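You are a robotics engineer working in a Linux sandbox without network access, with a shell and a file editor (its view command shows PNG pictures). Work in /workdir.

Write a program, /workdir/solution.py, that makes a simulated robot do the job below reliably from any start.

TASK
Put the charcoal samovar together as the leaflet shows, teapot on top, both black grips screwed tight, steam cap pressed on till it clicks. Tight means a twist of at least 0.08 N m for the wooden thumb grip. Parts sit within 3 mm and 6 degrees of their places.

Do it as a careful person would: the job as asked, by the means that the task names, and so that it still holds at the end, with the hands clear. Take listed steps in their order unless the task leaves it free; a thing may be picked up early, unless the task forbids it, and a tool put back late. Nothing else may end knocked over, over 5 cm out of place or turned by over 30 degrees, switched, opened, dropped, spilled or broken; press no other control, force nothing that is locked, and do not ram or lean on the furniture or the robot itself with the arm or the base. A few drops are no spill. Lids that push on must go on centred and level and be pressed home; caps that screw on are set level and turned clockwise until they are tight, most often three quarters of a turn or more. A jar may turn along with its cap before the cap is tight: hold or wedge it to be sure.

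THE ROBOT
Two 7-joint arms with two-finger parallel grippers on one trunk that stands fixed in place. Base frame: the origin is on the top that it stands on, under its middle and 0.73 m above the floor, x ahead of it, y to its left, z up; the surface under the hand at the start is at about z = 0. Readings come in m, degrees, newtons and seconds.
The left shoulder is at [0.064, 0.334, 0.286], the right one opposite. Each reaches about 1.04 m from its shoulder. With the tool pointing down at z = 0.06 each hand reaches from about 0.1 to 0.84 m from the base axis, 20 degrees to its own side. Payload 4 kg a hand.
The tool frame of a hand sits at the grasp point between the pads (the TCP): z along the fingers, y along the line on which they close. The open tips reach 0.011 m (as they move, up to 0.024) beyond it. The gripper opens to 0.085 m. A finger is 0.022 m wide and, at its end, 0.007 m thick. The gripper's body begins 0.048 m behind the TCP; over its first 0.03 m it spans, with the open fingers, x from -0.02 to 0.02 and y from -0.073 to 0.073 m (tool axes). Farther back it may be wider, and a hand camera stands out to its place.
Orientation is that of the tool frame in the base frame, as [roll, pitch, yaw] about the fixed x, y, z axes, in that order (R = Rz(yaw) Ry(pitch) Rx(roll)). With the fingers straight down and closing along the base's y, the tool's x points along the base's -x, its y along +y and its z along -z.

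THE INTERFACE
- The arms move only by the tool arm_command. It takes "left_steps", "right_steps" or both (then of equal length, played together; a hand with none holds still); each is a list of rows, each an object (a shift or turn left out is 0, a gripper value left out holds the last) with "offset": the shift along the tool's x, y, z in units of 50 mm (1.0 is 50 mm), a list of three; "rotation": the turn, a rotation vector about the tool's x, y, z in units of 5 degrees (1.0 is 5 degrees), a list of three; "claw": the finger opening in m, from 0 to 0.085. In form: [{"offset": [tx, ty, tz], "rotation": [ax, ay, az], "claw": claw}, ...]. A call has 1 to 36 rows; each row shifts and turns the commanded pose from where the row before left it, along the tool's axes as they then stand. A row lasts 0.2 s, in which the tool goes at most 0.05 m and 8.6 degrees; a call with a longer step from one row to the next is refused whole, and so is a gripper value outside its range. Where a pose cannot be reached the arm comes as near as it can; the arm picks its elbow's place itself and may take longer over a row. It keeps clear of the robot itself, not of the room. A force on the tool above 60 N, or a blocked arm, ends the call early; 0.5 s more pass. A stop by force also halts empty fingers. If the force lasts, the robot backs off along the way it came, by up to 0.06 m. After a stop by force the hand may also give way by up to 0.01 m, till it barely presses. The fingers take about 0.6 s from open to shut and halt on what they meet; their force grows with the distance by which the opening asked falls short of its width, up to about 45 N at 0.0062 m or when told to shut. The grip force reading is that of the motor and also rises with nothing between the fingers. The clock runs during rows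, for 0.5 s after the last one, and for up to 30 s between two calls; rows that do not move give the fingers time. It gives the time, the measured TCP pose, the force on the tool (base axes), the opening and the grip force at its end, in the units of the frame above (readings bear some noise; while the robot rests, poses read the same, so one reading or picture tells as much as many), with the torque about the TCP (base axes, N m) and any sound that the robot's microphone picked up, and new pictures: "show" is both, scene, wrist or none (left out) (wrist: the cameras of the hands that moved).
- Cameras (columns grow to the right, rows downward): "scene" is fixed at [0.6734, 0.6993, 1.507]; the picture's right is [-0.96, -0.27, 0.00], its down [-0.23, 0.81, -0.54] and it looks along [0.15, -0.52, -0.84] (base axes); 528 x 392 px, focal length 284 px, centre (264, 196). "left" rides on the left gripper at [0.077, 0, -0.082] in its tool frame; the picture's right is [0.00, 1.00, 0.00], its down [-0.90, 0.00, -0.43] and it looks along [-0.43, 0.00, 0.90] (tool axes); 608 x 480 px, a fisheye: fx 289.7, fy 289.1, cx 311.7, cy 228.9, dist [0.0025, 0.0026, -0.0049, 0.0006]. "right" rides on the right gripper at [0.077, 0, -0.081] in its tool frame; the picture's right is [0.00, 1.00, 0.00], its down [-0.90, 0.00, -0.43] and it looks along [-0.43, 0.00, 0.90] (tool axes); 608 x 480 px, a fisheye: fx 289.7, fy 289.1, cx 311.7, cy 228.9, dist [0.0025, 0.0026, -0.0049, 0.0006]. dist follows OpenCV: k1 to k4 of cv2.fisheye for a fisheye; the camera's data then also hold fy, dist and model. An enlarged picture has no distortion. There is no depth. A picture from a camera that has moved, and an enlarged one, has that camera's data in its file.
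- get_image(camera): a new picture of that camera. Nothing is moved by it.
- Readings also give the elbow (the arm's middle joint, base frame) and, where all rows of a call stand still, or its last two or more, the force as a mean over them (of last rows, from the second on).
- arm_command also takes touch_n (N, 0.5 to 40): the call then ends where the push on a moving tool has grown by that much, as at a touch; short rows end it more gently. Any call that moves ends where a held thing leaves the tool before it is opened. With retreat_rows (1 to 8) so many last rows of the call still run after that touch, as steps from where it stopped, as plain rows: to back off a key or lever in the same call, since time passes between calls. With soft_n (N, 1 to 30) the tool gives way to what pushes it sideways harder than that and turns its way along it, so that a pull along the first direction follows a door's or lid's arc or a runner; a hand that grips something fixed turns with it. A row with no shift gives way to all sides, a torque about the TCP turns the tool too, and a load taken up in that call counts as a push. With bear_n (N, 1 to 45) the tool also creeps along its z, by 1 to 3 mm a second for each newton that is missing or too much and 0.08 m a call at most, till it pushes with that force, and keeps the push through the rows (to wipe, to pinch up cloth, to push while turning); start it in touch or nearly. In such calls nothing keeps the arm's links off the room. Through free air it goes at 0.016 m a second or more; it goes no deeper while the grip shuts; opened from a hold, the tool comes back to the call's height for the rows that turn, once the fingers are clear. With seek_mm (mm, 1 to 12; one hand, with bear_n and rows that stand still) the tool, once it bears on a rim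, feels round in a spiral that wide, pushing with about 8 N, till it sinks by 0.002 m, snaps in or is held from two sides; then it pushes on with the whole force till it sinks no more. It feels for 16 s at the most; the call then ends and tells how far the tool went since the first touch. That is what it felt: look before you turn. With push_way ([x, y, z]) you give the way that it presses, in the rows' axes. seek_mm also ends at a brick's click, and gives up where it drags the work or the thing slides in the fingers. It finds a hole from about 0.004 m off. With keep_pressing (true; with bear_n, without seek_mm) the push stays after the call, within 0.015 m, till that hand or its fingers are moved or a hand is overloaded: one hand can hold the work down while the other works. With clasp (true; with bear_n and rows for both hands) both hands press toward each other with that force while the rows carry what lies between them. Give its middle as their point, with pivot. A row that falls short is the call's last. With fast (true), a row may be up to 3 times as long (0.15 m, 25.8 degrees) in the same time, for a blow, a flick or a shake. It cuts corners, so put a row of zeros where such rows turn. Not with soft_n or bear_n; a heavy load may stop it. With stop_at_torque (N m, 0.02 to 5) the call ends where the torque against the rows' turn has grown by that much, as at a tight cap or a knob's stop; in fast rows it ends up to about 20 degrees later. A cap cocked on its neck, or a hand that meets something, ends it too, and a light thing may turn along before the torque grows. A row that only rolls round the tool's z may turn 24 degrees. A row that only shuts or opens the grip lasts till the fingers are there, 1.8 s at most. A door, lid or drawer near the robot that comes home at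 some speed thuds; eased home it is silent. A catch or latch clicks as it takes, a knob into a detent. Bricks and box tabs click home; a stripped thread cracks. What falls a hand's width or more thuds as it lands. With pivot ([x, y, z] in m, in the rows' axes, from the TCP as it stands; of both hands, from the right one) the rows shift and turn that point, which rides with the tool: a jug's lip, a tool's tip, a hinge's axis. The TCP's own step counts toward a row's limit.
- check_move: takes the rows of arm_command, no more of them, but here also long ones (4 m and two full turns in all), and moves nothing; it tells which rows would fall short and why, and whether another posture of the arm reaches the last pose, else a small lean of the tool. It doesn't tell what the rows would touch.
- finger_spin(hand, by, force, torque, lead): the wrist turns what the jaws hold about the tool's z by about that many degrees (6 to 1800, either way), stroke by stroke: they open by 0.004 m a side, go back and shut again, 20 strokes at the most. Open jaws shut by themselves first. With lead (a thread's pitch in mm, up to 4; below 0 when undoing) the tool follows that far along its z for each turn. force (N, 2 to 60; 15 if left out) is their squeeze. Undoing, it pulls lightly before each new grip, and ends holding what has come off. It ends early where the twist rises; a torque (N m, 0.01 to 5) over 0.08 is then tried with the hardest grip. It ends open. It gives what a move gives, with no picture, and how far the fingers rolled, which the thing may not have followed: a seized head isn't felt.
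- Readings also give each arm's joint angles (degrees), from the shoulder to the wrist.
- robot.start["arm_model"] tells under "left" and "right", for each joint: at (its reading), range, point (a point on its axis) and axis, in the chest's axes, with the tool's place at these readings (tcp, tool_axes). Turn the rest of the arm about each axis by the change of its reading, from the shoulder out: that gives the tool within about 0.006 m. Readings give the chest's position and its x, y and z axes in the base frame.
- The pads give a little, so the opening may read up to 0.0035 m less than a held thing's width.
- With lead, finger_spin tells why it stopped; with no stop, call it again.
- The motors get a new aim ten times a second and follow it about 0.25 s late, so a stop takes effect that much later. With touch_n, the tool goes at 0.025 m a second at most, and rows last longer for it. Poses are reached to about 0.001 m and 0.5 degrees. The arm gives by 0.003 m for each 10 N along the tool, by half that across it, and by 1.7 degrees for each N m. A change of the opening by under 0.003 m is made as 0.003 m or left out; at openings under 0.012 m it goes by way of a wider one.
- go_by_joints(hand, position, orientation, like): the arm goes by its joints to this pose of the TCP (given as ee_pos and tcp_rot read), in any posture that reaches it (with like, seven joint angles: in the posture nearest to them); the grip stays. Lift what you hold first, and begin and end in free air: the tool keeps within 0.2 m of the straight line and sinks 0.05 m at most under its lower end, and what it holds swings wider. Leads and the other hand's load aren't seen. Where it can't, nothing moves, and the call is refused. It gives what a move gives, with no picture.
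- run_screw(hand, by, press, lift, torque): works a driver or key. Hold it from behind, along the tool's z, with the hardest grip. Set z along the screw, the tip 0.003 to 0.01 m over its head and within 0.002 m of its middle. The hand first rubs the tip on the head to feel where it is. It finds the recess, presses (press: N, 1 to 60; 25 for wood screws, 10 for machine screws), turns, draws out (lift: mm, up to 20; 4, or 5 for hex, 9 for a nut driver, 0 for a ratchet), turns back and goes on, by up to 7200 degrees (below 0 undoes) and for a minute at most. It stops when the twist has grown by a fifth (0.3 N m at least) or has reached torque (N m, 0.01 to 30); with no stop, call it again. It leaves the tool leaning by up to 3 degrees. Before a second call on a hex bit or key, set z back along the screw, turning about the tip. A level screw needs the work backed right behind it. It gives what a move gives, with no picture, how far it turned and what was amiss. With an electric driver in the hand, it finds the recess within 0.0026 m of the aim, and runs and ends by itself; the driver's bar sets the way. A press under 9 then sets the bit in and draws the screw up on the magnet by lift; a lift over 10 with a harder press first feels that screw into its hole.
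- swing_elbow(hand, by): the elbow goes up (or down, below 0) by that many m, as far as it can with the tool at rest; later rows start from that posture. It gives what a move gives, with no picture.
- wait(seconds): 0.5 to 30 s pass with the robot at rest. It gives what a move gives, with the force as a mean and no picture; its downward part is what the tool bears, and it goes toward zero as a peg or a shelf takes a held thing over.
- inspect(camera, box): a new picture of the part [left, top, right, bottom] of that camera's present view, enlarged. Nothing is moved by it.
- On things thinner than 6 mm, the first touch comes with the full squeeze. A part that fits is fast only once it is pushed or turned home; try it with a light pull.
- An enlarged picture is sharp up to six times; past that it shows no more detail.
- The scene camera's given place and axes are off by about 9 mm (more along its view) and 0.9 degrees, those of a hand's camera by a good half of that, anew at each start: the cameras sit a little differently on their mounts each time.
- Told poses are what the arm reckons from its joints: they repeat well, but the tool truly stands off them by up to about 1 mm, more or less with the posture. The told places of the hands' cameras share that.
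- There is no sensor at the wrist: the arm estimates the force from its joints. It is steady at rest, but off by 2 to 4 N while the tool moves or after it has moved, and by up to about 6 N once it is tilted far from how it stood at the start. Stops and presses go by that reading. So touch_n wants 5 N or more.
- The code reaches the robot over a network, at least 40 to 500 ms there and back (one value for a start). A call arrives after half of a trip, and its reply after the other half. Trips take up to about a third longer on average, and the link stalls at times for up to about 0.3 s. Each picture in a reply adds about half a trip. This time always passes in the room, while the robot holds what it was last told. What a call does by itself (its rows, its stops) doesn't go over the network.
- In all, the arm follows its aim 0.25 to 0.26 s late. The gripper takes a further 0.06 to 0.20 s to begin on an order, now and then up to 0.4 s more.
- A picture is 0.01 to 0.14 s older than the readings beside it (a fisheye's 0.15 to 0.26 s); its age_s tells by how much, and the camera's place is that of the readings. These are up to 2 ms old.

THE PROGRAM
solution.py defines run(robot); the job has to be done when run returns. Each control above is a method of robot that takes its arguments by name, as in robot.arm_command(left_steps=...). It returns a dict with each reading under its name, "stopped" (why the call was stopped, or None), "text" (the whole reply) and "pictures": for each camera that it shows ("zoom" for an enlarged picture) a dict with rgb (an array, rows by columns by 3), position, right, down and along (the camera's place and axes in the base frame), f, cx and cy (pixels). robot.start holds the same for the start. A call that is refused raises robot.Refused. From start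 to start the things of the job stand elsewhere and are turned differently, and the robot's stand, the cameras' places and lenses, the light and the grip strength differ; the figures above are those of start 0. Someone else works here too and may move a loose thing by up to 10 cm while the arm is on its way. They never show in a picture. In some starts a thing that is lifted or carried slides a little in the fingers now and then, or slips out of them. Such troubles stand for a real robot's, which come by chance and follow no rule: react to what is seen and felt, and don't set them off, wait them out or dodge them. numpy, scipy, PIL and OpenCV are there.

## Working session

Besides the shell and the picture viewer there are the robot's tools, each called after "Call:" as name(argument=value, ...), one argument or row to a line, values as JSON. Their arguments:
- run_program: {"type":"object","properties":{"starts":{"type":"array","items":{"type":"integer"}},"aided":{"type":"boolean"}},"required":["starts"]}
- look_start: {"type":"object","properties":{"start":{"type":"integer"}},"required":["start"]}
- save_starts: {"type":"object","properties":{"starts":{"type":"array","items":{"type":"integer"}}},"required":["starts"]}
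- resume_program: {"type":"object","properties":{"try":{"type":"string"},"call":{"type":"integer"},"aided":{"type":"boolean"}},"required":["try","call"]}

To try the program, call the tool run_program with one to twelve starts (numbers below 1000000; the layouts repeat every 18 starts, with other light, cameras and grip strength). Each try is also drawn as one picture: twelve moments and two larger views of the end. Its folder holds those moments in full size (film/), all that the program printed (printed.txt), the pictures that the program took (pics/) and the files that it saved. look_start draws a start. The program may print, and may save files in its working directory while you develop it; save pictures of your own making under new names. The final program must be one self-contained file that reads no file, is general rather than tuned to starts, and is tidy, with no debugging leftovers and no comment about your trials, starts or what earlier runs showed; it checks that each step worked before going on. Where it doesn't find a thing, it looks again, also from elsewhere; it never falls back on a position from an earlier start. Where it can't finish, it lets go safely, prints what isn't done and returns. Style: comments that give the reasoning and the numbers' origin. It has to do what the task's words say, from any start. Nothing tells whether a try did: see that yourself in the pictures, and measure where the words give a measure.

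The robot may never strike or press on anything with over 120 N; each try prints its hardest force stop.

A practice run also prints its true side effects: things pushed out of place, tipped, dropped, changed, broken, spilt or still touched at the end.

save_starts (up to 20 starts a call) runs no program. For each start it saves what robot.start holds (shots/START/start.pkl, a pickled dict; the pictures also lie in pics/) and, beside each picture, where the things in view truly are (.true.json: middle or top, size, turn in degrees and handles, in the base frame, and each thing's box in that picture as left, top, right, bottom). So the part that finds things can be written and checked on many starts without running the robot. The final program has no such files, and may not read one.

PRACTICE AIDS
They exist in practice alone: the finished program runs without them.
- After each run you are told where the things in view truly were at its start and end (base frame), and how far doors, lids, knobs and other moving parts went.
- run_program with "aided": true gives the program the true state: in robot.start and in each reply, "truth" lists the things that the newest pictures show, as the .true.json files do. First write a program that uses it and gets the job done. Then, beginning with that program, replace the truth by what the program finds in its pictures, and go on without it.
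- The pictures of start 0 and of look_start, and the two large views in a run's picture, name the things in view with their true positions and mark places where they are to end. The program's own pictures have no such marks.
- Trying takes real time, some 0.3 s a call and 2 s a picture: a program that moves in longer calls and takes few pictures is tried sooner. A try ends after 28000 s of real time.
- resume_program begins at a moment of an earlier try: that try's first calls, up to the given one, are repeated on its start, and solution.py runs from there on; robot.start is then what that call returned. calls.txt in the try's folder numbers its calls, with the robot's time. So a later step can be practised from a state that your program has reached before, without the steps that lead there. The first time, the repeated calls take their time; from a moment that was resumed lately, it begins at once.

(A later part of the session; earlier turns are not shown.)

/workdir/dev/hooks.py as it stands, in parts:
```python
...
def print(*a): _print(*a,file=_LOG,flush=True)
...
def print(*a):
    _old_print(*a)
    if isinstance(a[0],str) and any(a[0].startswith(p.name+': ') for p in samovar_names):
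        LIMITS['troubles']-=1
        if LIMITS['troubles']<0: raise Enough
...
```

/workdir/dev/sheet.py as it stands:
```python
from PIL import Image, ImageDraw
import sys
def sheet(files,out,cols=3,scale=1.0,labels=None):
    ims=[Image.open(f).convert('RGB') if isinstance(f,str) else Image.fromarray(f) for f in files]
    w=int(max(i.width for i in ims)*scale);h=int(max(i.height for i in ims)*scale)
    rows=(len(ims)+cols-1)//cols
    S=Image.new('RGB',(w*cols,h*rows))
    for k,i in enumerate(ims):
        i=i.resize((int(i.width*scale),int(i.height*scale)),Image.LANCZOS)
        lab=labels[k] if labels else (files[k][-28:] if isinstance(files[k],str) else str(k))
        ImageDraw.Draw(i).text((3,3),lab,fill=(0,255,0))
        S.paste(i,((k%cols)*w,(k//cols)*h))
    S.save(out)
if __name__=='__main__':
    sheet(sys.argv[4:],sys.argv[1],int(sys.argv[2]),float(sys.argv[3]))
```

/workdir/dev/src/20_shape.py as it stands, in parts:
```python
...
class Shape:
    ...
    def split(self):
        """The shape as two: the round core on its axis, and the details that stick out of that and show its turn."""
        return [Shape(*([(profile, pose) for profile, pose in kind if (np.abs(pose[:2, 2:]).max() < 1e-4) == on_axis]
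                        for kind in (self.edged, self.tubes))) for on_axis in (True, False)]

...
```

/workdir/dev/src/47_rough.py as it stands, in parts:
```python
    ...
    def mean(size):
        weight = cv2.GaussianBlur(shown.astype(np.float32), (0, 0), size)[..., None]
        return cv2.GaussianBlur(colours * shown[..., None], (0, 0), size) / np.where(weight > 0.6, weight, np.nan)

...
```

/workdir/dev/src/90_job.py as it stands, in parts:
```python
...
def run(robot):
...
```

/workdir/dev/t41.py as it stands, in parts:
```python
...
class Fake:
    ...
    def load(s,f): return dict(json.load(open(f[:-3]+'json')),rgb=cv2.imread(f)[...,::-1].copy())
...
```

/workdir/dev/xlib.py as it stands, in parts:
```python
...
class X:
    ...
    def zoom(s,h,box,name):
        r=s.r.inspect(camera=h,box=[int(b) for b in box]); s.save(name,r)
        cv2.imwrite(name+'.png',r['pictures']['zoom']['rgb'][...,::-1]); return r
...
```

Call:
run_program(
  starts=[912,913,914,915,916,917,918,921,922,925,926],
)

```text
start 912: the program ran to its end; ended at 1286 s after 583 calls; force stops 0; side effects: none; picture: runs/062_start912/film.png
truly, at the start (base frame, m): charcoal samovar middle [0.453, -0.073, 0.112], turned -135.0 degrees; tap key middle [0.703, -0.086, 0.042], turned 49.0 degrees; ring cover middle [0.609, -0.271, 0.025], turned 130.0 degrees; chimney damper middle [0.655, -0.486, 0.019], turned 109.0 degrees; teapot crown middle [0.619, 0.007, 0.035], turned 47.0 degrees; brewing teapot middle [0.381, 0.154, 0.045], turned 138.0 degrees; leaf infuser middle [0.169, 0.347, 0.025], turned -33.0 degrees; teapot cover middle [0.233, 0.161, 0.027], turned 115.0 degrees; wooden thumb grip middle [0.755, -0.261, 0.025], turned -41.0 degrees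; wooden thumb grip middle [0.656, -0.143, 0.025], turned 44.0 degrees; steam cap middle [0.793, -0.239, 0.021], turned 148.0 degrees; samovar leaflet middle [0.472, -0.543, 0.133], turned 138.0 degrees; samovar board middle [0.456, -0.039, 0.018], turned 135.0 degrees
truly, at the end (base frame, m): charcoal samovar middle [0.453, -0.074, 0.112], turned -136.0 degrees; tap key middle [0.404, -0.025, 0.12], turned 45.0 degrees; ring cover middle [0.475, -0.096, 0.184], turned -137.0 degrees; teapot crown middle [0.475, -0.096, 0.22], turned 44.0 degrees; brewing teapot middle [0.475, -0.096, 0.27], turned -136.0 degrees; leaf infuser middle [0.475, -0.096, 0.285], turned -48.0 degrees; teapot cover middle [0.475, -0.096, 0.311], turned 114.0 degrees; wooden thumb grip middle [0.515, -0.058, 0.196], turned -47.0 degrees; wooden thumb grip middle [0.435, -0.133, 0.196], turned 19.0 degrees; steam cap middle [0.437, -0.056, 0.192], turned 147.0 degrees; samovar leaflet middle [0.472, -0.543, 0.133], turned 138.0 degrees
teapot crown: the right arm was stopped (stopped in row 5 (right hand): the held thing left the tool; the commanded pose is now the measured one)
brewing teapot: the left arm was stopped (stopped in row 7 (left hand): the held thing left the tool; the commanded pose is now the measured one)
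brewing teapot: the hand cannot bring it to its place as it is held
The samovar is put together.

start 913: the program ran to its end; ended at 1074 s after 544 calls; force stops 0; side effects: none; picture: runs/062_start913/film.png
truly, at the start (base frame, m): charcoal samovar middle [0.432, -0.063, 0.112], turned 135.0 degrees; tap key middle [0.769, -0.333, 0.042], turned -152.0 degrees; ring cover middle [0.583, -0.244, 0.025], turned 135.0 degrees; chimney damper middle [0.834, -0.225, 0.025], turned -144.0 degrees; teapot crown middle [0.284, 0.332, 0.035], turned -178.0 degrees; brewing teapot middle [0.287, 0.117, 0.045], turned 146.0 degrees; leaf infuser middle [0.506, 0.095, 0.031], turned 20.0 degrees; teapot cover middle [0.462, 0.209, 0.021], turned -24.0 degrees; wooden thumb grip middle [0.719, -0.22, 0.025], turned 100.0 degrees; wooden thumb grip middle [0.771, -0.244, 0.025], turned -32.0 degrees; steam cap middle [0.404, -0.262, 0.009], turned 114.0 degrees; samovar leaflet middle [0.404, -0.526, 0.133], turned 134.0 degrees; samovar board middle [0.456, -0.039, 0.018], turned 135.0 degrees
truly, at the end (base frame, m): charcoal samovar middle [0.432, -0.063, 0.112], turned 135.0 degrees; tap key middle [0.481, -0.015, 0.12], turned 135.0 degrees; ring cover middle [0.409, -0.085, 0.184], turned 134.0 degrees; chimney damper middle [0.409, -0.085, 0.217], turned -144.0 degrees; teapot crown middle [0.41, -0.086, 0.22], turned -176.0 degrees; brewing teapot middle [0.41, -0.085, 0.27], turned 134.0 degrees; leaf infuser middle [0.409, -0.085, 0.285], turned 26.0 degrees; teapot cover middle [0.409, -0.085, 0.311], turned -37.0 degrees; wooden thumb grip middle [0.448, -0.125, 0.196], turned 99.0 degrees; wooden thumb grip middle [0.371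, -0.046, 0.196], turned -91.0 degrees; steam cap middle [0.449, -0.047, 0.192], turned -2.0 degrees; samovar leaflet middle [0.404, -0.526, 0.133], turned 134.0 degrees
teapot crown: the right arm was stopped (stopped in row 7 (right hand): the held thing left the tool; the commanded pose is now the measured one)
teapot crown: the left arm was stopped (stopped in row 6 (left hand): the held thing left the tool; the commanded pose is now the measured one)
The samovar is put together.

start 914: the program ran to its end; ended at 959 s after 478 calls; force stops 0; side effects: none; picture: runs/062_start914/film.png
truly, at the start (base frame, m): charcoal samovar middle [0.454, -0.07, 0.112], turned 134.0 degrees; tap key middle [0.593, 0.019, 0.042], turned 100.0 degrees; ring cover middle [0.614, -0.286, 0.025], turned 178.0 degrees; chimney damper middle [0.687, -0.417, 0.025], turned -164.0 degrees; teapot crown middle [0.195, 0.369, 0.026], turned -172.0 degrees; brewing teapot middle [0.319, 0.067, 0.045], turned 134.0 degrees; leaf infuser middle [0.417, 0.185, 0.031], turned 160.0 degrees; teapot cover middle [0.229, 0.236, 0.027], turned -133.0 degrees; wooden thumb grip middle [0.603, -0.507, 0.011], turned 157.0 degrees; wooden thumb grip middle [0.859, -0.241, 0.025], turned -129.0 degrees; steam cap middle [0.82, -0.198, 0.021], turned 29.0 degrees; samovar leaflet middle [0.368, -0.469, 0.133], turned 140.0 degrees; samovar board middle [0.478, -0.047, 0.018], turned 134.0 degrees
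truly, at the end (base frame, m): charcoal samovar middle [0.454, -0.07, 0.112], turned 134.0 degrees; tap key middle [0.504, -0.023, 0.12], turned 134.0 degrees; ring cover middle [0.431, -0.092, 0.184], turned 134.0 degrees; teapot crown middle [0.432, -0.093, 0.22], turned -136.0 degrees; brewing teapot middle [0.431, -0.093, 0.27], turned 134.0 degrees; leaf infuser middle [0.432, -0.093, 0.285], turned 146.0 degrees; teapot cover middle [0.432, -0.093, 0.311], turned -149.0 degrees; wooden thumb grip middle [0.469, -0.132, 0.196], turned -144.0 degrees; wooden thumb grip middle [0.393, -0.053, 0.196], turned -160.0 degrees; steam cap middle [0.47, -0.054, 0.192], turned 28.0 degrees; samovar leaflet middle [0.368, -0.469, 0.133], turned 140.0 degrees
The samovar is put together.

start 915: the program ran to its end; ended at 1439 s after 587 calls; force stops 0; side effects: none; picture: runs/062_start915/film.png
truly, at the start (base frame, m): charcoal samovar middle [0.408, -0.029, 0.112], turned -149.0 degrees; tap key middle [0.743, -0.257, 0.042], turned -156.0 degrees; ring cover middle [0.576, -0.177, 0.025], turned 41.0 degrees; chimney damper middle [0.76, -0.325, 0.025], turned 101.0 degrees; teapot crown middle [0.501, 0.146, 0.035], turned 77.0 degrees; brewing teapot middle [0.259, 0.18, 0.045], turned 6.0 degrees; leaf infuser middle [0.161, 0.306, 0.031], turned 39.0 degrees; teapot cover middle [0.349, 0.322, 0.02], turned -137.0 degrees; wooden thumb grip middle [0.681, -0.059, 0.025], turned -121.0 degrees; wooden thumb grip middle [0.761, -0.143, 0.025], turned 34.0 degrees; steam cap middle [0.614, -0.323, 0.021], turned 54.0 degrees; samovar leaflet middle [0.403, -0.451, 0.133], turned 141.0 degrees; samovar board middle [0.443, -0.024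, 0.018], turned 135.0 degrees
truly, at the end (base frame, m): charcoal samovar middle [0.407, -0.029, 0.112], turned -149.0 degrees; tap key middle [0.373, 0.031, 0.12], turned -149.0 degrees; ring cover middle [0.423, -0.054, 0.184], turned -149.0 degrees; teapot crown middle [0.423, -0.055, 0.22], turned 77.0 degrees; brewing teapot middle [0.423, -0.055, 0.27], turned -149.0 degrees; leaf infuser middle [0.423, -0.054, 0.285], turned 54.0 degrees; teapot cover middle [0.423, -0.054, 0.311], turned -153.0 degrees; wooden thumb grip middle [0.47, -0.026, 0.196], turned -89.0 degrees; wooden thumb grip middle [0.375, -0.082, 0.196], turned 36.0 degrees; samovar leaflet middle [0.403, -0.451, 0.133], turned 141.0 degrees
left thumb grip: it is no longer where it was
The samovar is put together.

start 916: the program ran to its end; ended at 1134 s after 542 calls; force stops 0; side effects: none; picture: runs/062_start916/film.png
truly, at the start (base frame, m): charcoal samovar middle [0.509, -0.014, 0.112], turned -44.0 degrees; tap key middle [0.762, -0.315, 0.042], turned 116.0 degrees; ring cover middle [0.626, -0.222, 0.025], turned 137.0 degrees; chimney damper middle [0.55, -0.297, 0.025], turned -42.0 degrees; teapot crown middle [0.295, 0.36, 0.035], turned 92.0 degrees; brewing teapot middle [0.214, 0.127, 0.045], turned 126.0 degrees; leaf infuser middle [0.398, 0.109, 0.031], turned 112.0 degrees; teapot cover middle [0.17, 0.331, 0.021], turned 113.0 degrees; wooden thumb grip middle [0.816, -0.255, 0.025], turned 155.0 degrees; wooden thumb grip middle [0.647, -0.084, 0.025], turned -36.0 degrees; steam cap middle [0.77, -0.206, 0.021], turned -72.0 degrees; samovar leaflet middle [0.422, -0.474, 0.133], turned 120.0 degrees; samovar board middle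 [0.491, -0.021, 0.018], turned 137.0 degrees
truly, at the end (base frame, m): charcoal samovar middle [0.511, -0.015, 0.112], turned -44.0 degrees; tap key middle [0.463, -0.065, 0.12], turned 135.0 degrees; ring cover middle [0.532, 0.007, 0.184], turned -44.0 degrees; teapot crown middle [0.533, 0.007, 0.22], turned 93.0 degrees; brewing teapot middle [0.533, 0.007, 0.27], turned -43.0 degrees; leaf infuser middle [0.533, 0.005, 0.285], turned 113.0 degrees; teapot cover middle [0.533, 0.006, 0.311], turned 147.0 degrees; wooden thumb grip middle [0.572, -0.032, 0.196], turned 140.0 degrees; wooden thumb grip middle [0.493, 0.045, 0.196], turned -35.0 degrees; steam cap middle [0.494, -0.033, 0.192], turned -56.0 degrees; samovar leaflet middle [0.422, -0.474, 0.133], turned 120.0 degrees
The samovar is put together.

start 917: the program ran to its end; ended at 1247 s after 655 calls; force stops 0; side effects: none; picture: runs/062_start917/film.png
truly, at the start (base frame, m): charcoal samovar middle [0.436, -0.06, 0.112], turned 133.0 degrees; tap key middle [0.606, 0.065, 0.03], turned -91.0 degrees; ring cover middle [0.563, -0.229, 0.025], turned -124.0 degrees; chimney damper middle [0.697, -0.419, 0.025], turned -90.0 degrees; teapot crown middle [0.47, 0.152, 0.035], turned 147.0 degrees; brewing teapot middle [0.283, 0.09, 0.045], turned 169.0 degrees; leaf infuser middle [0.329, 0.32, 0.031], turned -119.0 degrees; teapot cover middle [0.365, 0.23, 0.027], turned 166.0 degrees; wooden thumb grip middle [0.792, -0.162, 0.025], turned -136.0 degrees; wooden thumb grip middle [0.54, -0.416, 0.013], turned 88.0 degrees; steam cap middle [0.684, -0.195, 0.021], turned -138.0 degrees; samovar board middle [0.461, -0.036, 0.018], turned 133.0 degrees
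truly, at the end (base frame, m): charcoal samovar middle [0.436, -0.06, 0.112], turned 133.0 degrees; tap key middle [0.486, -0.012, 0.12], turned -46.0 degrees; ring cover middle [0.414, -0.081, 0.184], turned 134.0 degrees; teapot crown middle [0.413, -0.08, 0.22], turned 144.0 degrees; brewing teapot middle [0.414, -0.081, 0.27], turned 134.0 degrees; leaf infuser middle [0.413, -0.081, 0.285], turned -121.0 degrees; teapot cover middle [0.414, -0.08, 0.311], turned 149.0 degrees; wooden thumb grip middle [0.376, -0.041, 0.196], turned 129.0 degrees; wooden thumb grip middle [0.452, -0.12, 0.196], turned 28.0 degrees; steam cap middle [0.454, -0.043, 0.192], turned -140.0 degrees; samovar leaflet middle [0.397, -0.509, 0.133], turned 151.0 degrees
right thumb grip: the fingers did not close on it
right thumb grip: it is no longer where it was
The samovar is put together.

start 918: the program ran to its end; ended at 946 s after 497 calls; force stops 0; side effects: none; picture: runs/062_start918/film.png
truly, at the start (base frame, m): charcoal samovar middle [0.456, -0.102, 0.112], turned 135.0 degrees; tap key middle [0.663, -0.082, 0.042], turned -48.0 degrees; ring cover middle [0.615, -0.321, 0.025], turned -44.0 degrees; chimney damper middle [0.732, -0.212, 0.025], turned -117.0 degrees; teapot crown middle [0.595, 0.001, 0.035], turned -75.0 degrees; brewing teapot middle [0.218, -0.003, 0.045], turned 83.0 degrees; leaf infuser middle [0.187, 0.269, 0.031], turned -49.0 degrees; teapot cover middle [0.367, 0.19, 0.027], turned -37.0 degrees; wooden thumb grip middle [0.617, -0.129, 0.025], turned -60.0 degrees; wooden thumb grip middle [0.7, -0.109, 0.025], turned -17.0 degrees; steam cap middle [0.67, -0.2, 0.021], turned -177.0 degrees; samovar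 board middle [0.48, -0.078, 0.018], turned 135.0 degrees; samovar leaflet middle [0.35, -0.463, 0.133], turned 147.0 degrees
truly, at the end (base frame, m): charcoal samovar middle [0.456, -0.102, 0.112], turned 135.0 degrees; tap key middle [0.505, -0.053, 0.12], turned -45.0 degrees; ring cover middle [0.435, -0.124, 0.184], turned 135.0 degrees; chimney damper middle [0.435, -0.125, 0.217], turned -116.0 degrees; teapot crown middle [0.434, -0.124, 0.22], turned -75.0 degrees; brewing teapot middle [0.434, -0.124, 0.27], turned 135.0 degrees; leaf infuser middle [0.434, -0.124, 0.285], turned -47.0 degrees; teapot cover middle [0.434, -0.123, 0.311], turned -35.0 degrees; wooden thumb grip middle [0.396, -0.085, 0.196], turned -89.0 degrees; wooden thumb grip middle [0.474, -0.163, 0.196], turned -61.0 degrees; steam cap middle [0.474, -0.085, 0.192], turned -177.0 degrees; samovar leaflet middle [0.35, -0.463, 0.133], turned 147.0 degrees
brewing teapot: it is not seen in the fingers
The samovar is put together.

start 921: the program ran to its end; ended at 1143 s after 567 calls; force stops 0; side effects: none; picture: runs/062_start921/film.png
truly, at the start (base frame, m): charcoal samovar middle [0.429, -0.048, 0.112], turned 137.0 degrees; tap key middle [0.608, -0.376, 0.02], turned -47.0 degrees; ring cover middle [0.587, -0.196, 0.025], turned -115.0 degrees; chimney damper middle [0.742, -0.084, 0.025], turned 149.0 degrees; teapot crown middle [0.283, 0.351, 0.035], turned 149.0 degrees; brewing teapot middle [0.231, 0.061, 0.045], turned -156.0 degrees; leaf infuser middle [0.353, 0.237, 0.031], turned -33.0 degrees; teapot cover middle [0.519, 0.13, 0.027], turned -144.0 degrees; wooden thumb grip middle [0.759, -0.238, 0.025], turned 63.0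 degrees; wooden thumb grip middle [0.844, -0.208, 0.025], turned -109.0 degrees; steam cap middle [0.455, -0.292, 0.01], turned 59.0 degrees; samovar board middle [0.453, -0.023, 0.018], turned 137.0 degrees
truly, at the end (base frame, m): charcoal samovar middle [0.43, -0.048, 0.112], turned 137.0 degrees; tap key middle [0.477, 0.002, 0.12], turned -43.0 degrees; ring cover middle [0.409, -0.07, 0.184], turned 137.0 degrees; teapot crown middle [0.408, -0.07, 0.22], turned 151.0 degrees; brewing teapot middle [0.409, -0.07, 0.27], turned 137.0 degrees; leaf infuser middle [0.409, -0.07, 0.285], turned -32.0 degrees; teapot cover middle [0.409, -0.07, 0.311], turned -161.0 degrees; wooden thumb grip middle [0.449, -0.108, 0.196], turned 56.0 degrees; wooden thumb grip middle [0.368, -0.033, 0.196], turned -137.0 degrees; steam cap middle [0.446, -0.03, 0.192], turned -100.0 degrees; samovar leaflet middle [0.485, -0.484, 0.133], turned 132.0 degrees
left thumb grip: the right arm was stopped (stopped in row 6 (right hand): the held thing left the tool; the commanded pose is now the measured one)
The samovar is put together.

start 922: the program ran to its end; ended at 987 s after 461 calls; force stops 0; side effects: none; picture: runs/062_start922/film.png
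truly, at the start (base frame, m): charcoal samovar middle [0.453, -0.069, 0.112], turned -139.0 degrees; tap key middle [0.511, 0.072, 0.042], turned 117.0 degrees; ring cover middle [0.592, -0.248, 0.025], turned 56.0 degrees; chimney damper middle [0.518, -0.355, 0.019], turned 28.0 degrees; teapot crown middle [0.353, 0.093, 0.035], turned 92.0 degrees; brewing teapot middle [0.188, 0.034, 0.045], turned 157.0 degrees; leaf infuser middle [0.426, 0.228, 0.025], turned 77.0 degrees; teapot cover middle [0.138, 0.268, 0.027], turned -131.0 degrees; wooden thumb grip middle [0.672, -0.342, 0.025], turned 88.0 degrees; wooden thumb grip middle [0.674, -0.05, 0.025], turned -107.0 degrees; steam cap middle [0.594, -0.404, 0.021], turned -132.0 degrees; samovar leaflet middle [0.437, -0.487, 0.133], turned 139.0 degrees; samovar board middle [0.439, -0.036, 0.018], turned 136.0 degrees
truly, at the end (base frame, m): charcoal samovar middle [0.451, -0.069, 0.112], turned -141.0 degrees; tap key middle [0.408, -0.016, 0.12], turned 42.0 degrees; ring cover middle [0.471, -0.093, 0.184], turned -140.0 degrees; teapot crown middle [0.471, -0.093, 0.22], turned 87.0 degrees; brewing teapot middle [0.471, -0.093, 0.27], turned -141.0 degrees; leaf infuser middle [0.471, -0.095, 0.285], turned 70.0 degrees; teapot cover middle [0.471, -0.094, 0.311], turned -137.0 degrees; wooden thumb grip middle [0.513, -0.057, 0.196], turned 83.0 degrees; wooden thumb grip middle [0.428, -0.128, 0.196], turned -112.0 degrees; steam cap middle [0.435, -0.05, 0.192], turned -137.0 degrees; samovar leaflet middle [0.437, -0.487, 0.133], turned 139.0 degrees
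The samovar is put together.

start 925: the program ran to its end; ended at 1005 s after 490 calls; force stops 0; side effects: none; picture: runs/062_start925/film.png
truly, at the start (base frame, m): charcoal samovar middle [0.488, -0.152, 0.112], turned -141.0 degrees; tap key middle [0.658, -0.022, 0.042], turned -120.0 degrees; ring cover middle [0.636, -0.306, 0.025], turned 133.0 degrees; chimney damper middle [0.673, -0.468, 0.025], turned 66.0 degrees; teapot crown middle [0.235, 0.14, 0.035], turned -166.0 degrees; brewing teapot middle [0.315, -0.023, 0.045], turned 155.0 degrees; leaf infuser middle [0.44, 0.216, 0.031], turned -135.0 degrees; teapot cover middle [0.548, 0.053, 0.027], turned 76.0 degrees; wooden thumb grip middle [0.803, -0.21, 0.025], turned 106.0 degrees; wooden thumb grip middle [0.866, -0.277, 0.025], turned 174.0 degrees; steam cap middle [0.723, -0.101, 0.021], turned -95.0 degrees; samovar leaflet middle [0.447, -0.474, 0.133], turned 130.0 degrees; samovar board middle [0.515, -0.097, 0.018], turned 133.0 degrees
truly, at the end (base frame, m): charcoal samovar middle [0.487, -0.152, 0.112], turned -141.0 degrees; tap key middle [0.445, -0.098, 0.12], turned -141.0 degrees; ring cover middle [0.506, -0.175, 0.184], turned -142.0 degrees; teapot crown middle [0.507, -0.176, 0.22], turned -172.0 degrees; brewing teapot middle [0.507, -0.175, 0.27], turned -141.0 degrees; leaf infuser middle [0.507, -0.175, 0.285], turned -141.0 degrees; teapot cover middle [0.507, -0.175, 0.311], turned 70.0 degrees; wooden thumb grip middle [0.463, -0.209, 0.196], turned 114.0 degrees; wooden thumb grip middle [0.55, -0.141, 0.196], turned -178.0 degrees; steam cap middle [0.472, -0.132, 0.192], turned -86.0 degrees; samovar leaflet middle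 [0.447, -0.474, 0.133], turned 130.0 degrees
The samovar is put together.

start 926: the program ran to its end; ended at 973 s after 525 calls; force stops 0; side effects: none; picture: runs/062_start926/film.png
truly, at the start (base frame, m): charcoal samovar middle [0.429, -0.067, 0.112], turned 134.0 degrees; tap key middle [0.392, -0.283, 0.008], turned 129.0 degrees; ring cover middle [0.598, -0.215, 0.025], turned -147.0 degrees; chimney damper middle [0.796, -0.335, 0.025], turned 166.0 degrees; teapot crown middle [0.434, 0.157, 0.035], turned 45.0 degrees; brewing teapot middle [0.23, 0.012, 0.045], turned 139.0 degrees; leaf infuser middle [0.306, 0.09, 0.031], turned 36.0 degrees; teapot cover middle [0.153, 0.168, 0.027], turned 59.0 degrees; wooden thumb grip middle [0.694, -0.289, 0.025], turned -100.0 degrees; wooden thumb grip middle [0.737, -0.381, 0.025], turned 127.0 degrees; steam cap middle [0.63, -0.056, 0.021], turned -123.0 degrees; samovar leaflet middle [0.365, -0.49, 0.133], turned 128.0 degrees; samovar board middle [0.454, -0.044, 0.018], turned 134.0 degrees
truly, at the end (base frame, m): charcoal samovar middle [0.429, -0.067, 0.112], turned 134.0 degrees; tap key middle [0.478, -0.019, 0.12], turned 135.0 degrees; ring cover middle [0.407, -0.089, 0.184], turned 134.0 degrees; teapot crown middle [0.407, -0.089, 0.22], turned 42.0 degrees; brewing teapot middle [0.407, -0.09, 0.27], turned 134.0 degrees; leaf infuser middle [0.407, -0.09, 0.285], turned 37.0 degrees; teapot cover middle [0.407, -0.09, 0.311], turned 57.0 degrees; wooden thumb grip middle [0.445, -0.128, 0.196], turned -56.0 degrees; wooden thumb grip middle [0.368, -0.049, 0.196], turned 156.0 degrees; steam cap middle [0.446, -0.05, 0.192], turned -124.0 degrees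; samovar leaflet middle [0.365, -0.49, 0.133], turned 128.0 degrees
The samovar is put together.
```

View /workdir/runs/062_start915/film.png

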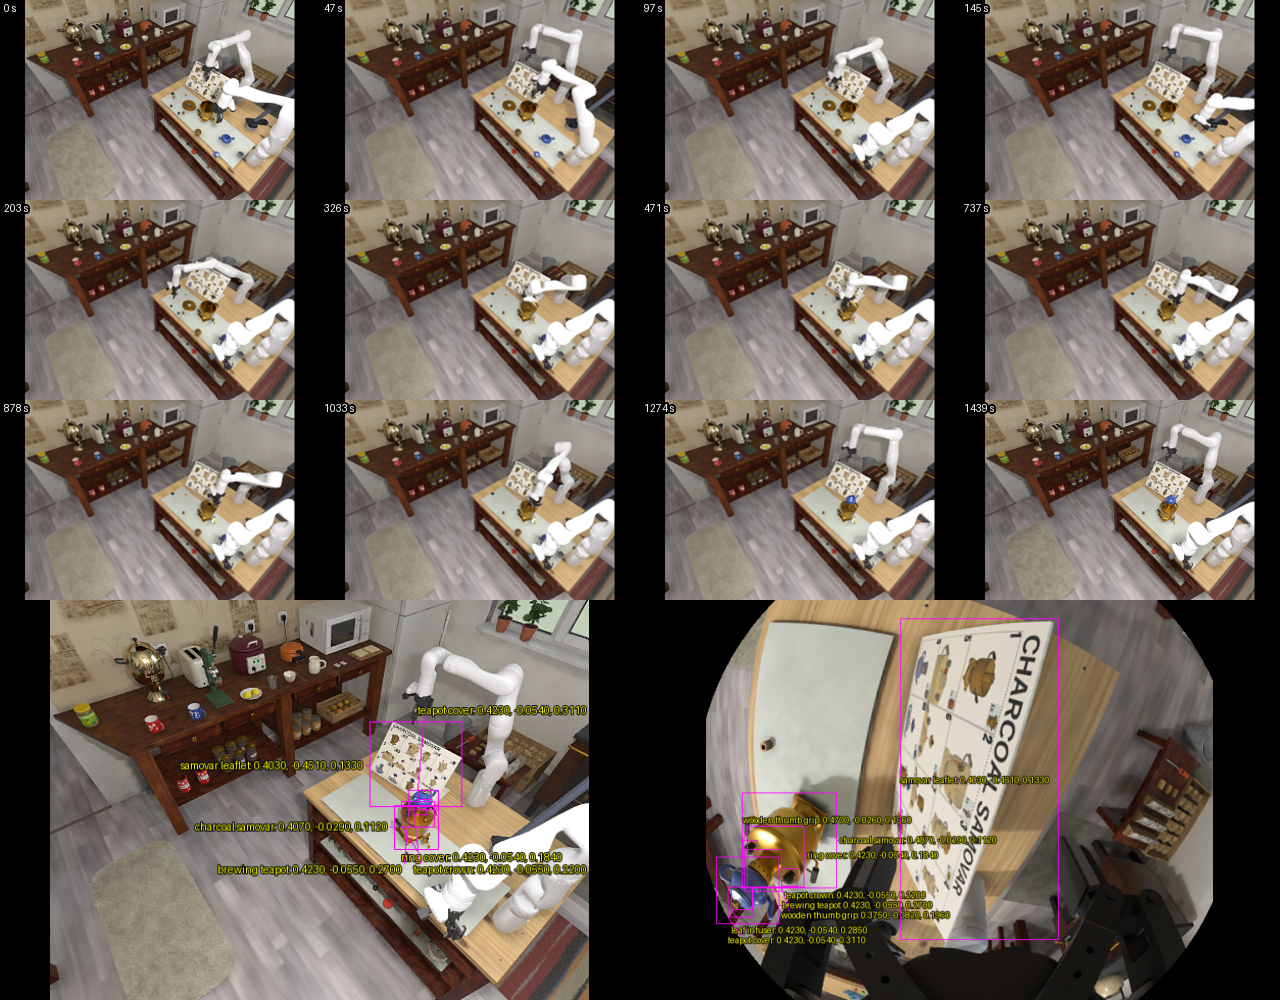

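```bash
cd /workdir && python dev/sheet.py /tmp/a.png 4 0.6 $(ls runs/062_start915/pics/*zoom.png | tail -8) && cat dev/turns.py
```

```text
import pickle,glob,sys,numpy as np
for d in sorted(glob.glob('runs/'+sys.argv[1])):
    H={}
    for f in sorted(glob.glob(d+'/[0-9]*.pkl'),key=lambda f:int(f.split('/')[-1].split('_')[0])):
        T=pickle.load(open(f,'rb')).get('truth') or ()
        c=[t for t in T if t['name']=='ring cover' and abs(t['centre'][2]-.184)<.002]
        for t in T:
            if c and 'grip' in t['name'] and .194<t['centre'][2]<.1995:
                v=np.subtract(t['centre'],c[0]['centre']); a=np.radians(c[0]['yaw']); s=v[0]*np.cos(a)+v[1]*np.sin(a)
                H.setdefault(s>0,[]).append((t['yaw']-c[0]['yaw'],t['centre'][2]))
    print(d[5:],[('%+.0f'%((h[0][0]-h[-1][0]+180)%360-180),h[0][1],h[-1][1]) for k,h in sorted(H.items())])
```

View /tmp/a.png

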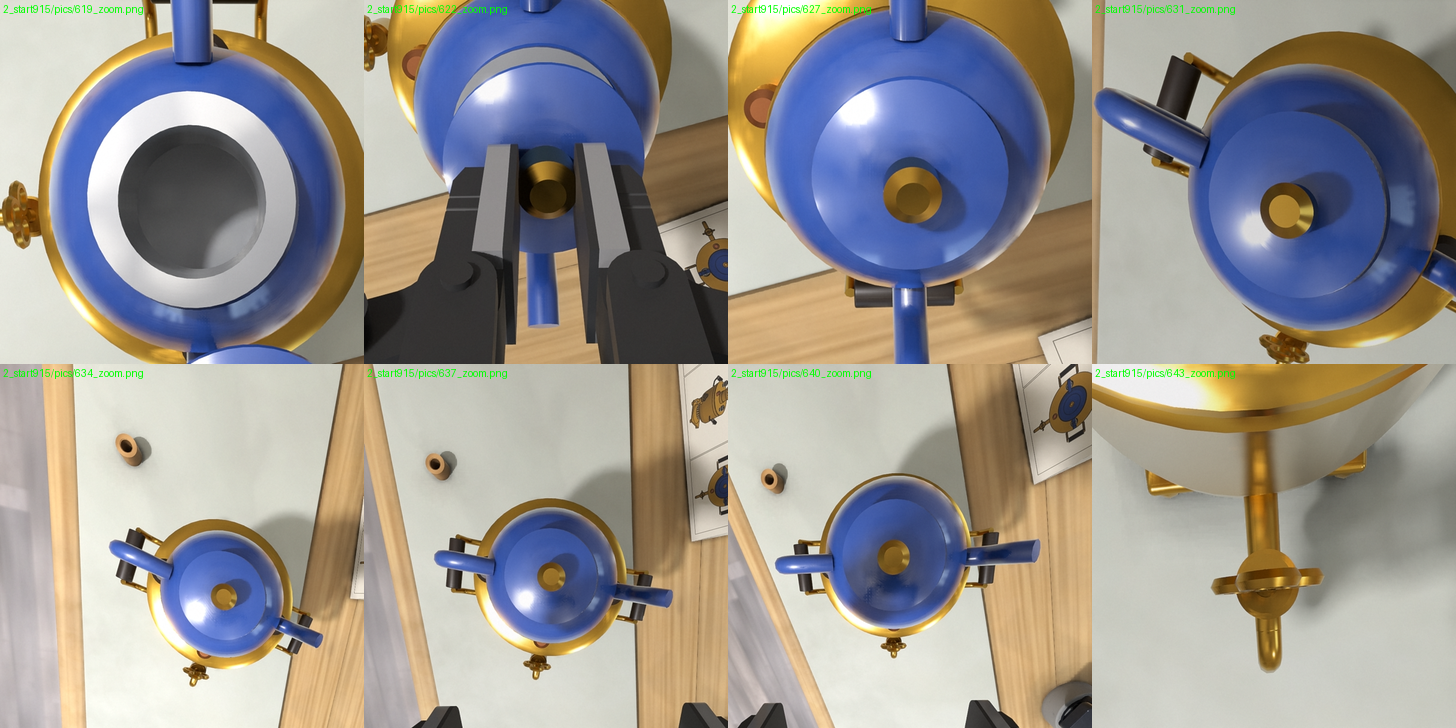

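```bash
cd /workdir && cat > /tmp/dam.py <<'E'
import glob,json,numpy as np,subprocess
exec(open('/tmp/chk2.py').read().split('names=')[0])
out=[]
for k,r in R.items():
    if k<912: continue
    p=np.array([*r[3][:2],0.220]); c=[]
    for f in sorted(glob.glob('/workdir/runs/062_start%d/pics/*zoom.json'%k)):
        d=json.load(open(f)); v=p-d['position']; px=np.array([v@d['right'],v@d['down']])/(v@d['along'])*d['f']+[d['cx'],d['cy']]
        if np.linalg.norm(px-304)<45 and d['f']/np.linalg.norm(v)>3000: c.append(f[:-4]+'png')
    import cv2
    ok=[f for f in c if (lambda im:(im[...,0].astype(int)-im[...,2]>50).mean())(cv2.imread(f)[150:450,150:450])<.02]
    out.append(ok[-1])
subprocess.run(['python','dev/sheet.py','/tmp/a.png','4','0.55',*out])
E
python /tmp/dam.py; python - <<'E'
import glob,cv2,subprocess,json
F=sorted(glob.glob('/workdir/runs/062_start918/pics/*.png'))
blue=[(f[-12:-4],round((lambda im:(im[...,0].astype(int)-im[...,2]>50).mean())(cv2.imread(f)),2)) for f in F[-50:]]
print(blue)
E
```

```text
[('384_zoom', np.float64(0.0)), ('390_zoom', np.float64(0.0)), ('393_zoom', np.float64(0.01)), ('94_right', np.float64(0.01)), ('395_zoom', np.float64(0.0)), ('398_zoom', np.float64(0.0)), ('403_zoom', np.float64(0.0)), ('406_zoom', np.float64(0.0)), ('409_zoom', np.float64(0.0)), ('415_zoom', np.float64(0.0)), ('418_zoom', np.float64(0.0)), ('419_zoom', np.float64(0.0)), ('422_zoom', np.float64(0.01)), ('427_zoom', np.float64(0.01)), ('430_zoom', np.float64(0.0)), ('433_zoom', np.float64(0.06)), ('439_zoom', np.float64(0.04)), ('40_right', np.float64(0.07)), ('449_zoom', np.float64(0.05)), ('452_zoom', np.float64(0.02)), ('456_zoom', np.float64(0.06)), ('462_zoom', np.float64(0.07)), ('63_right', np.float64(0.1)), ('466_zoom', np.float64(0.08)), ('67_right',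 np.float64(0.1)), ('468_zoom', np.float64(0.09)), ('69_right', np.float64(0.1)), ('470_zoom', np.float64(0.02)), ('473_zoom', np.float64(0.07)), ('74_right', np.float64(0.1)), ('479_zoom', np.float64(0.07)), ('482_zoom', np.float64(0.06)), ('486_zoom', np.float64(0.0)), ('491_zoom', np.float64(0.0)), ('495_zoom', np.float64(0.07)), ('496_zoom', np.float64(0.37)), ('499_zoom', np.float64(0.12)), ('504_zoom', np.float64(0.26)), ('507_zoom', np.float64(0.22)), ('511_zoom', np.float64(0.12)), ('516_zoom', np.float64(0.09)), ('520_zoom', np.float64(0.07)), ('521_zoom', np.float64(0.25)), ('524_zoom', np.float64(0.22)), ('529_zoom', np.float64(0.41)), ('532_zoom', np.float64(0.35)), ('535_zoom', np.float64(0.1)), ('538_zoom', np.float64(0.09)), ('541_zoom', np.float64(0.1)), ('544_zoom', np.float64(0.0))]Traceback (most recent call last):
  File "/tmp/dam.py", line 12, in <module>
    out.append(ok[-1])
               ~~^^^^
IndexError: list index out of range
```

View /tmp/a.png

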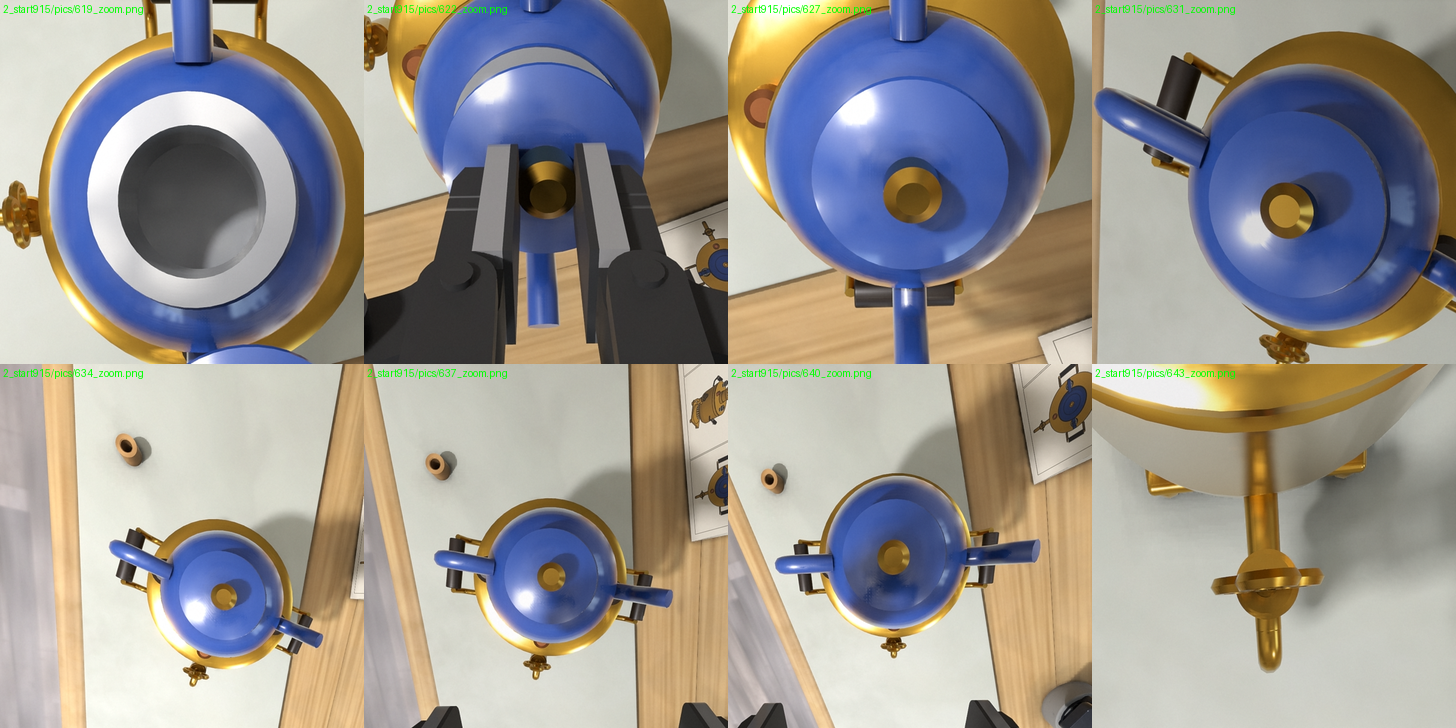

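```bash
cd /workdir && sed -i 's/np.linalg.norm(px-304)<45 and d\[.f.\]\/np.linalg.norm(v)>3000/np.linalg.norm(px-304)<70 and d["f"]\/np.linalg.norm(v)>2500 and v@d["along"]>0/; s/out.append(ok\[-1\])/print(k,len(c),len(ok)); out+=ok[-1:]/' /tmp/dam.py && python /tmp/dam.py; P=runs/062_start918/pics; python dev/sheet.py /tmp/b.png 4 0.55 $P/433_zoom.png $P/439_zoom.png $P/440_right.png $P/449_zoom.png $P/452_zoom.png $P/456_zoom.png $P/462_zoom.png $P/463_right.png $P/466_zoom.png $P/468_zoom.png $P/470_zoom.png $P/473_zoom.png; cat $P/439_zoom.json
```

```text
912 17 13
913 8 6
914 13 11
915 13 12
916 12 9
917 13 11
918 14 11
921 5 5
922 8 7
925 9 7
926 15 11
{"position": [0.22, 0.0146, 0.197], "right": [0.992, -0.1258, -0.0021], "down": [-0.1123, -0.8932, 0.4354], "along": [-0.0567, -0.4317, -0.9002], "f": 224.7, "cx": 292.8, "cy": 326.0, "age_s": 0.236}
```

View /tmp/a.png

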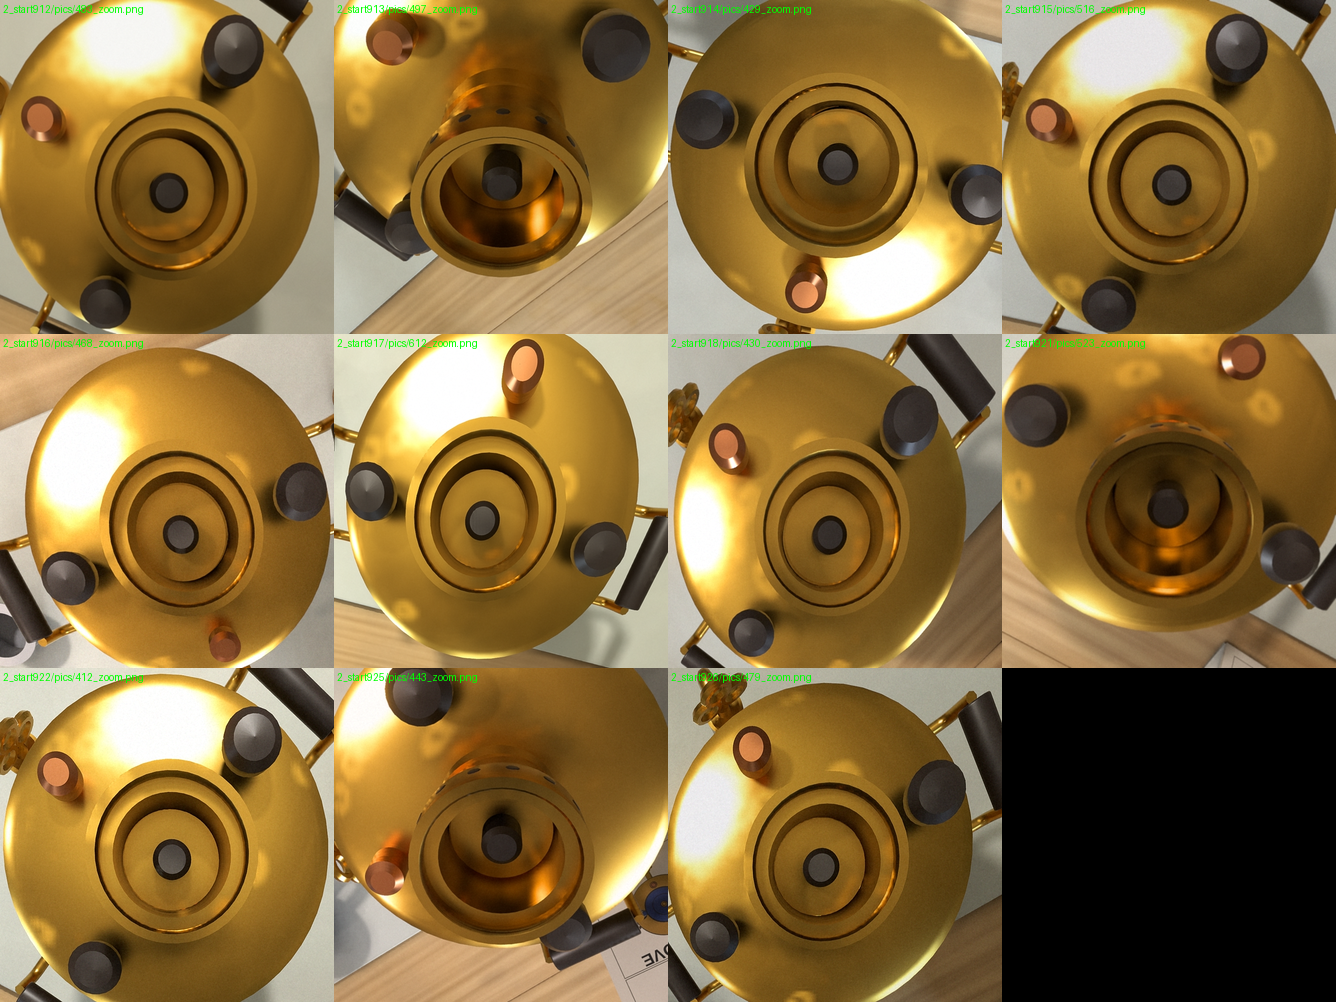

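View /tmp/b.png

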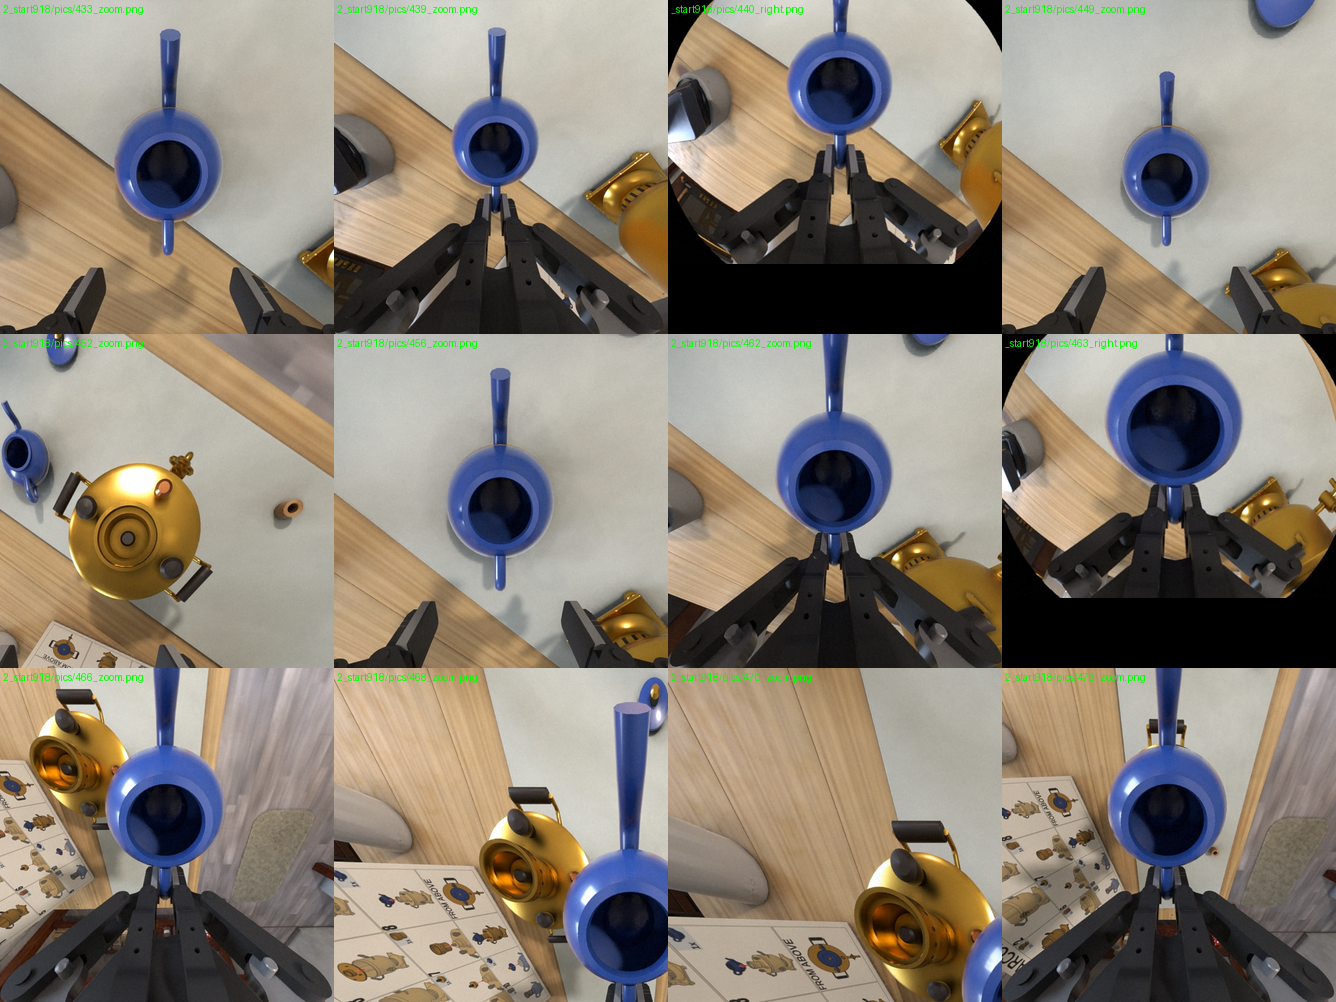

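```bash
cd /workdir; (nohup sh /tmp/mon.sh > /tmp/mon.txt 2>&1 &) ; sleep 2; cat /tmp/mon.txt; cmp solution.py dev/final_062.py && echo same
```

```text
05:34:24 avail 3579 total=3273709868 rss 
same
```

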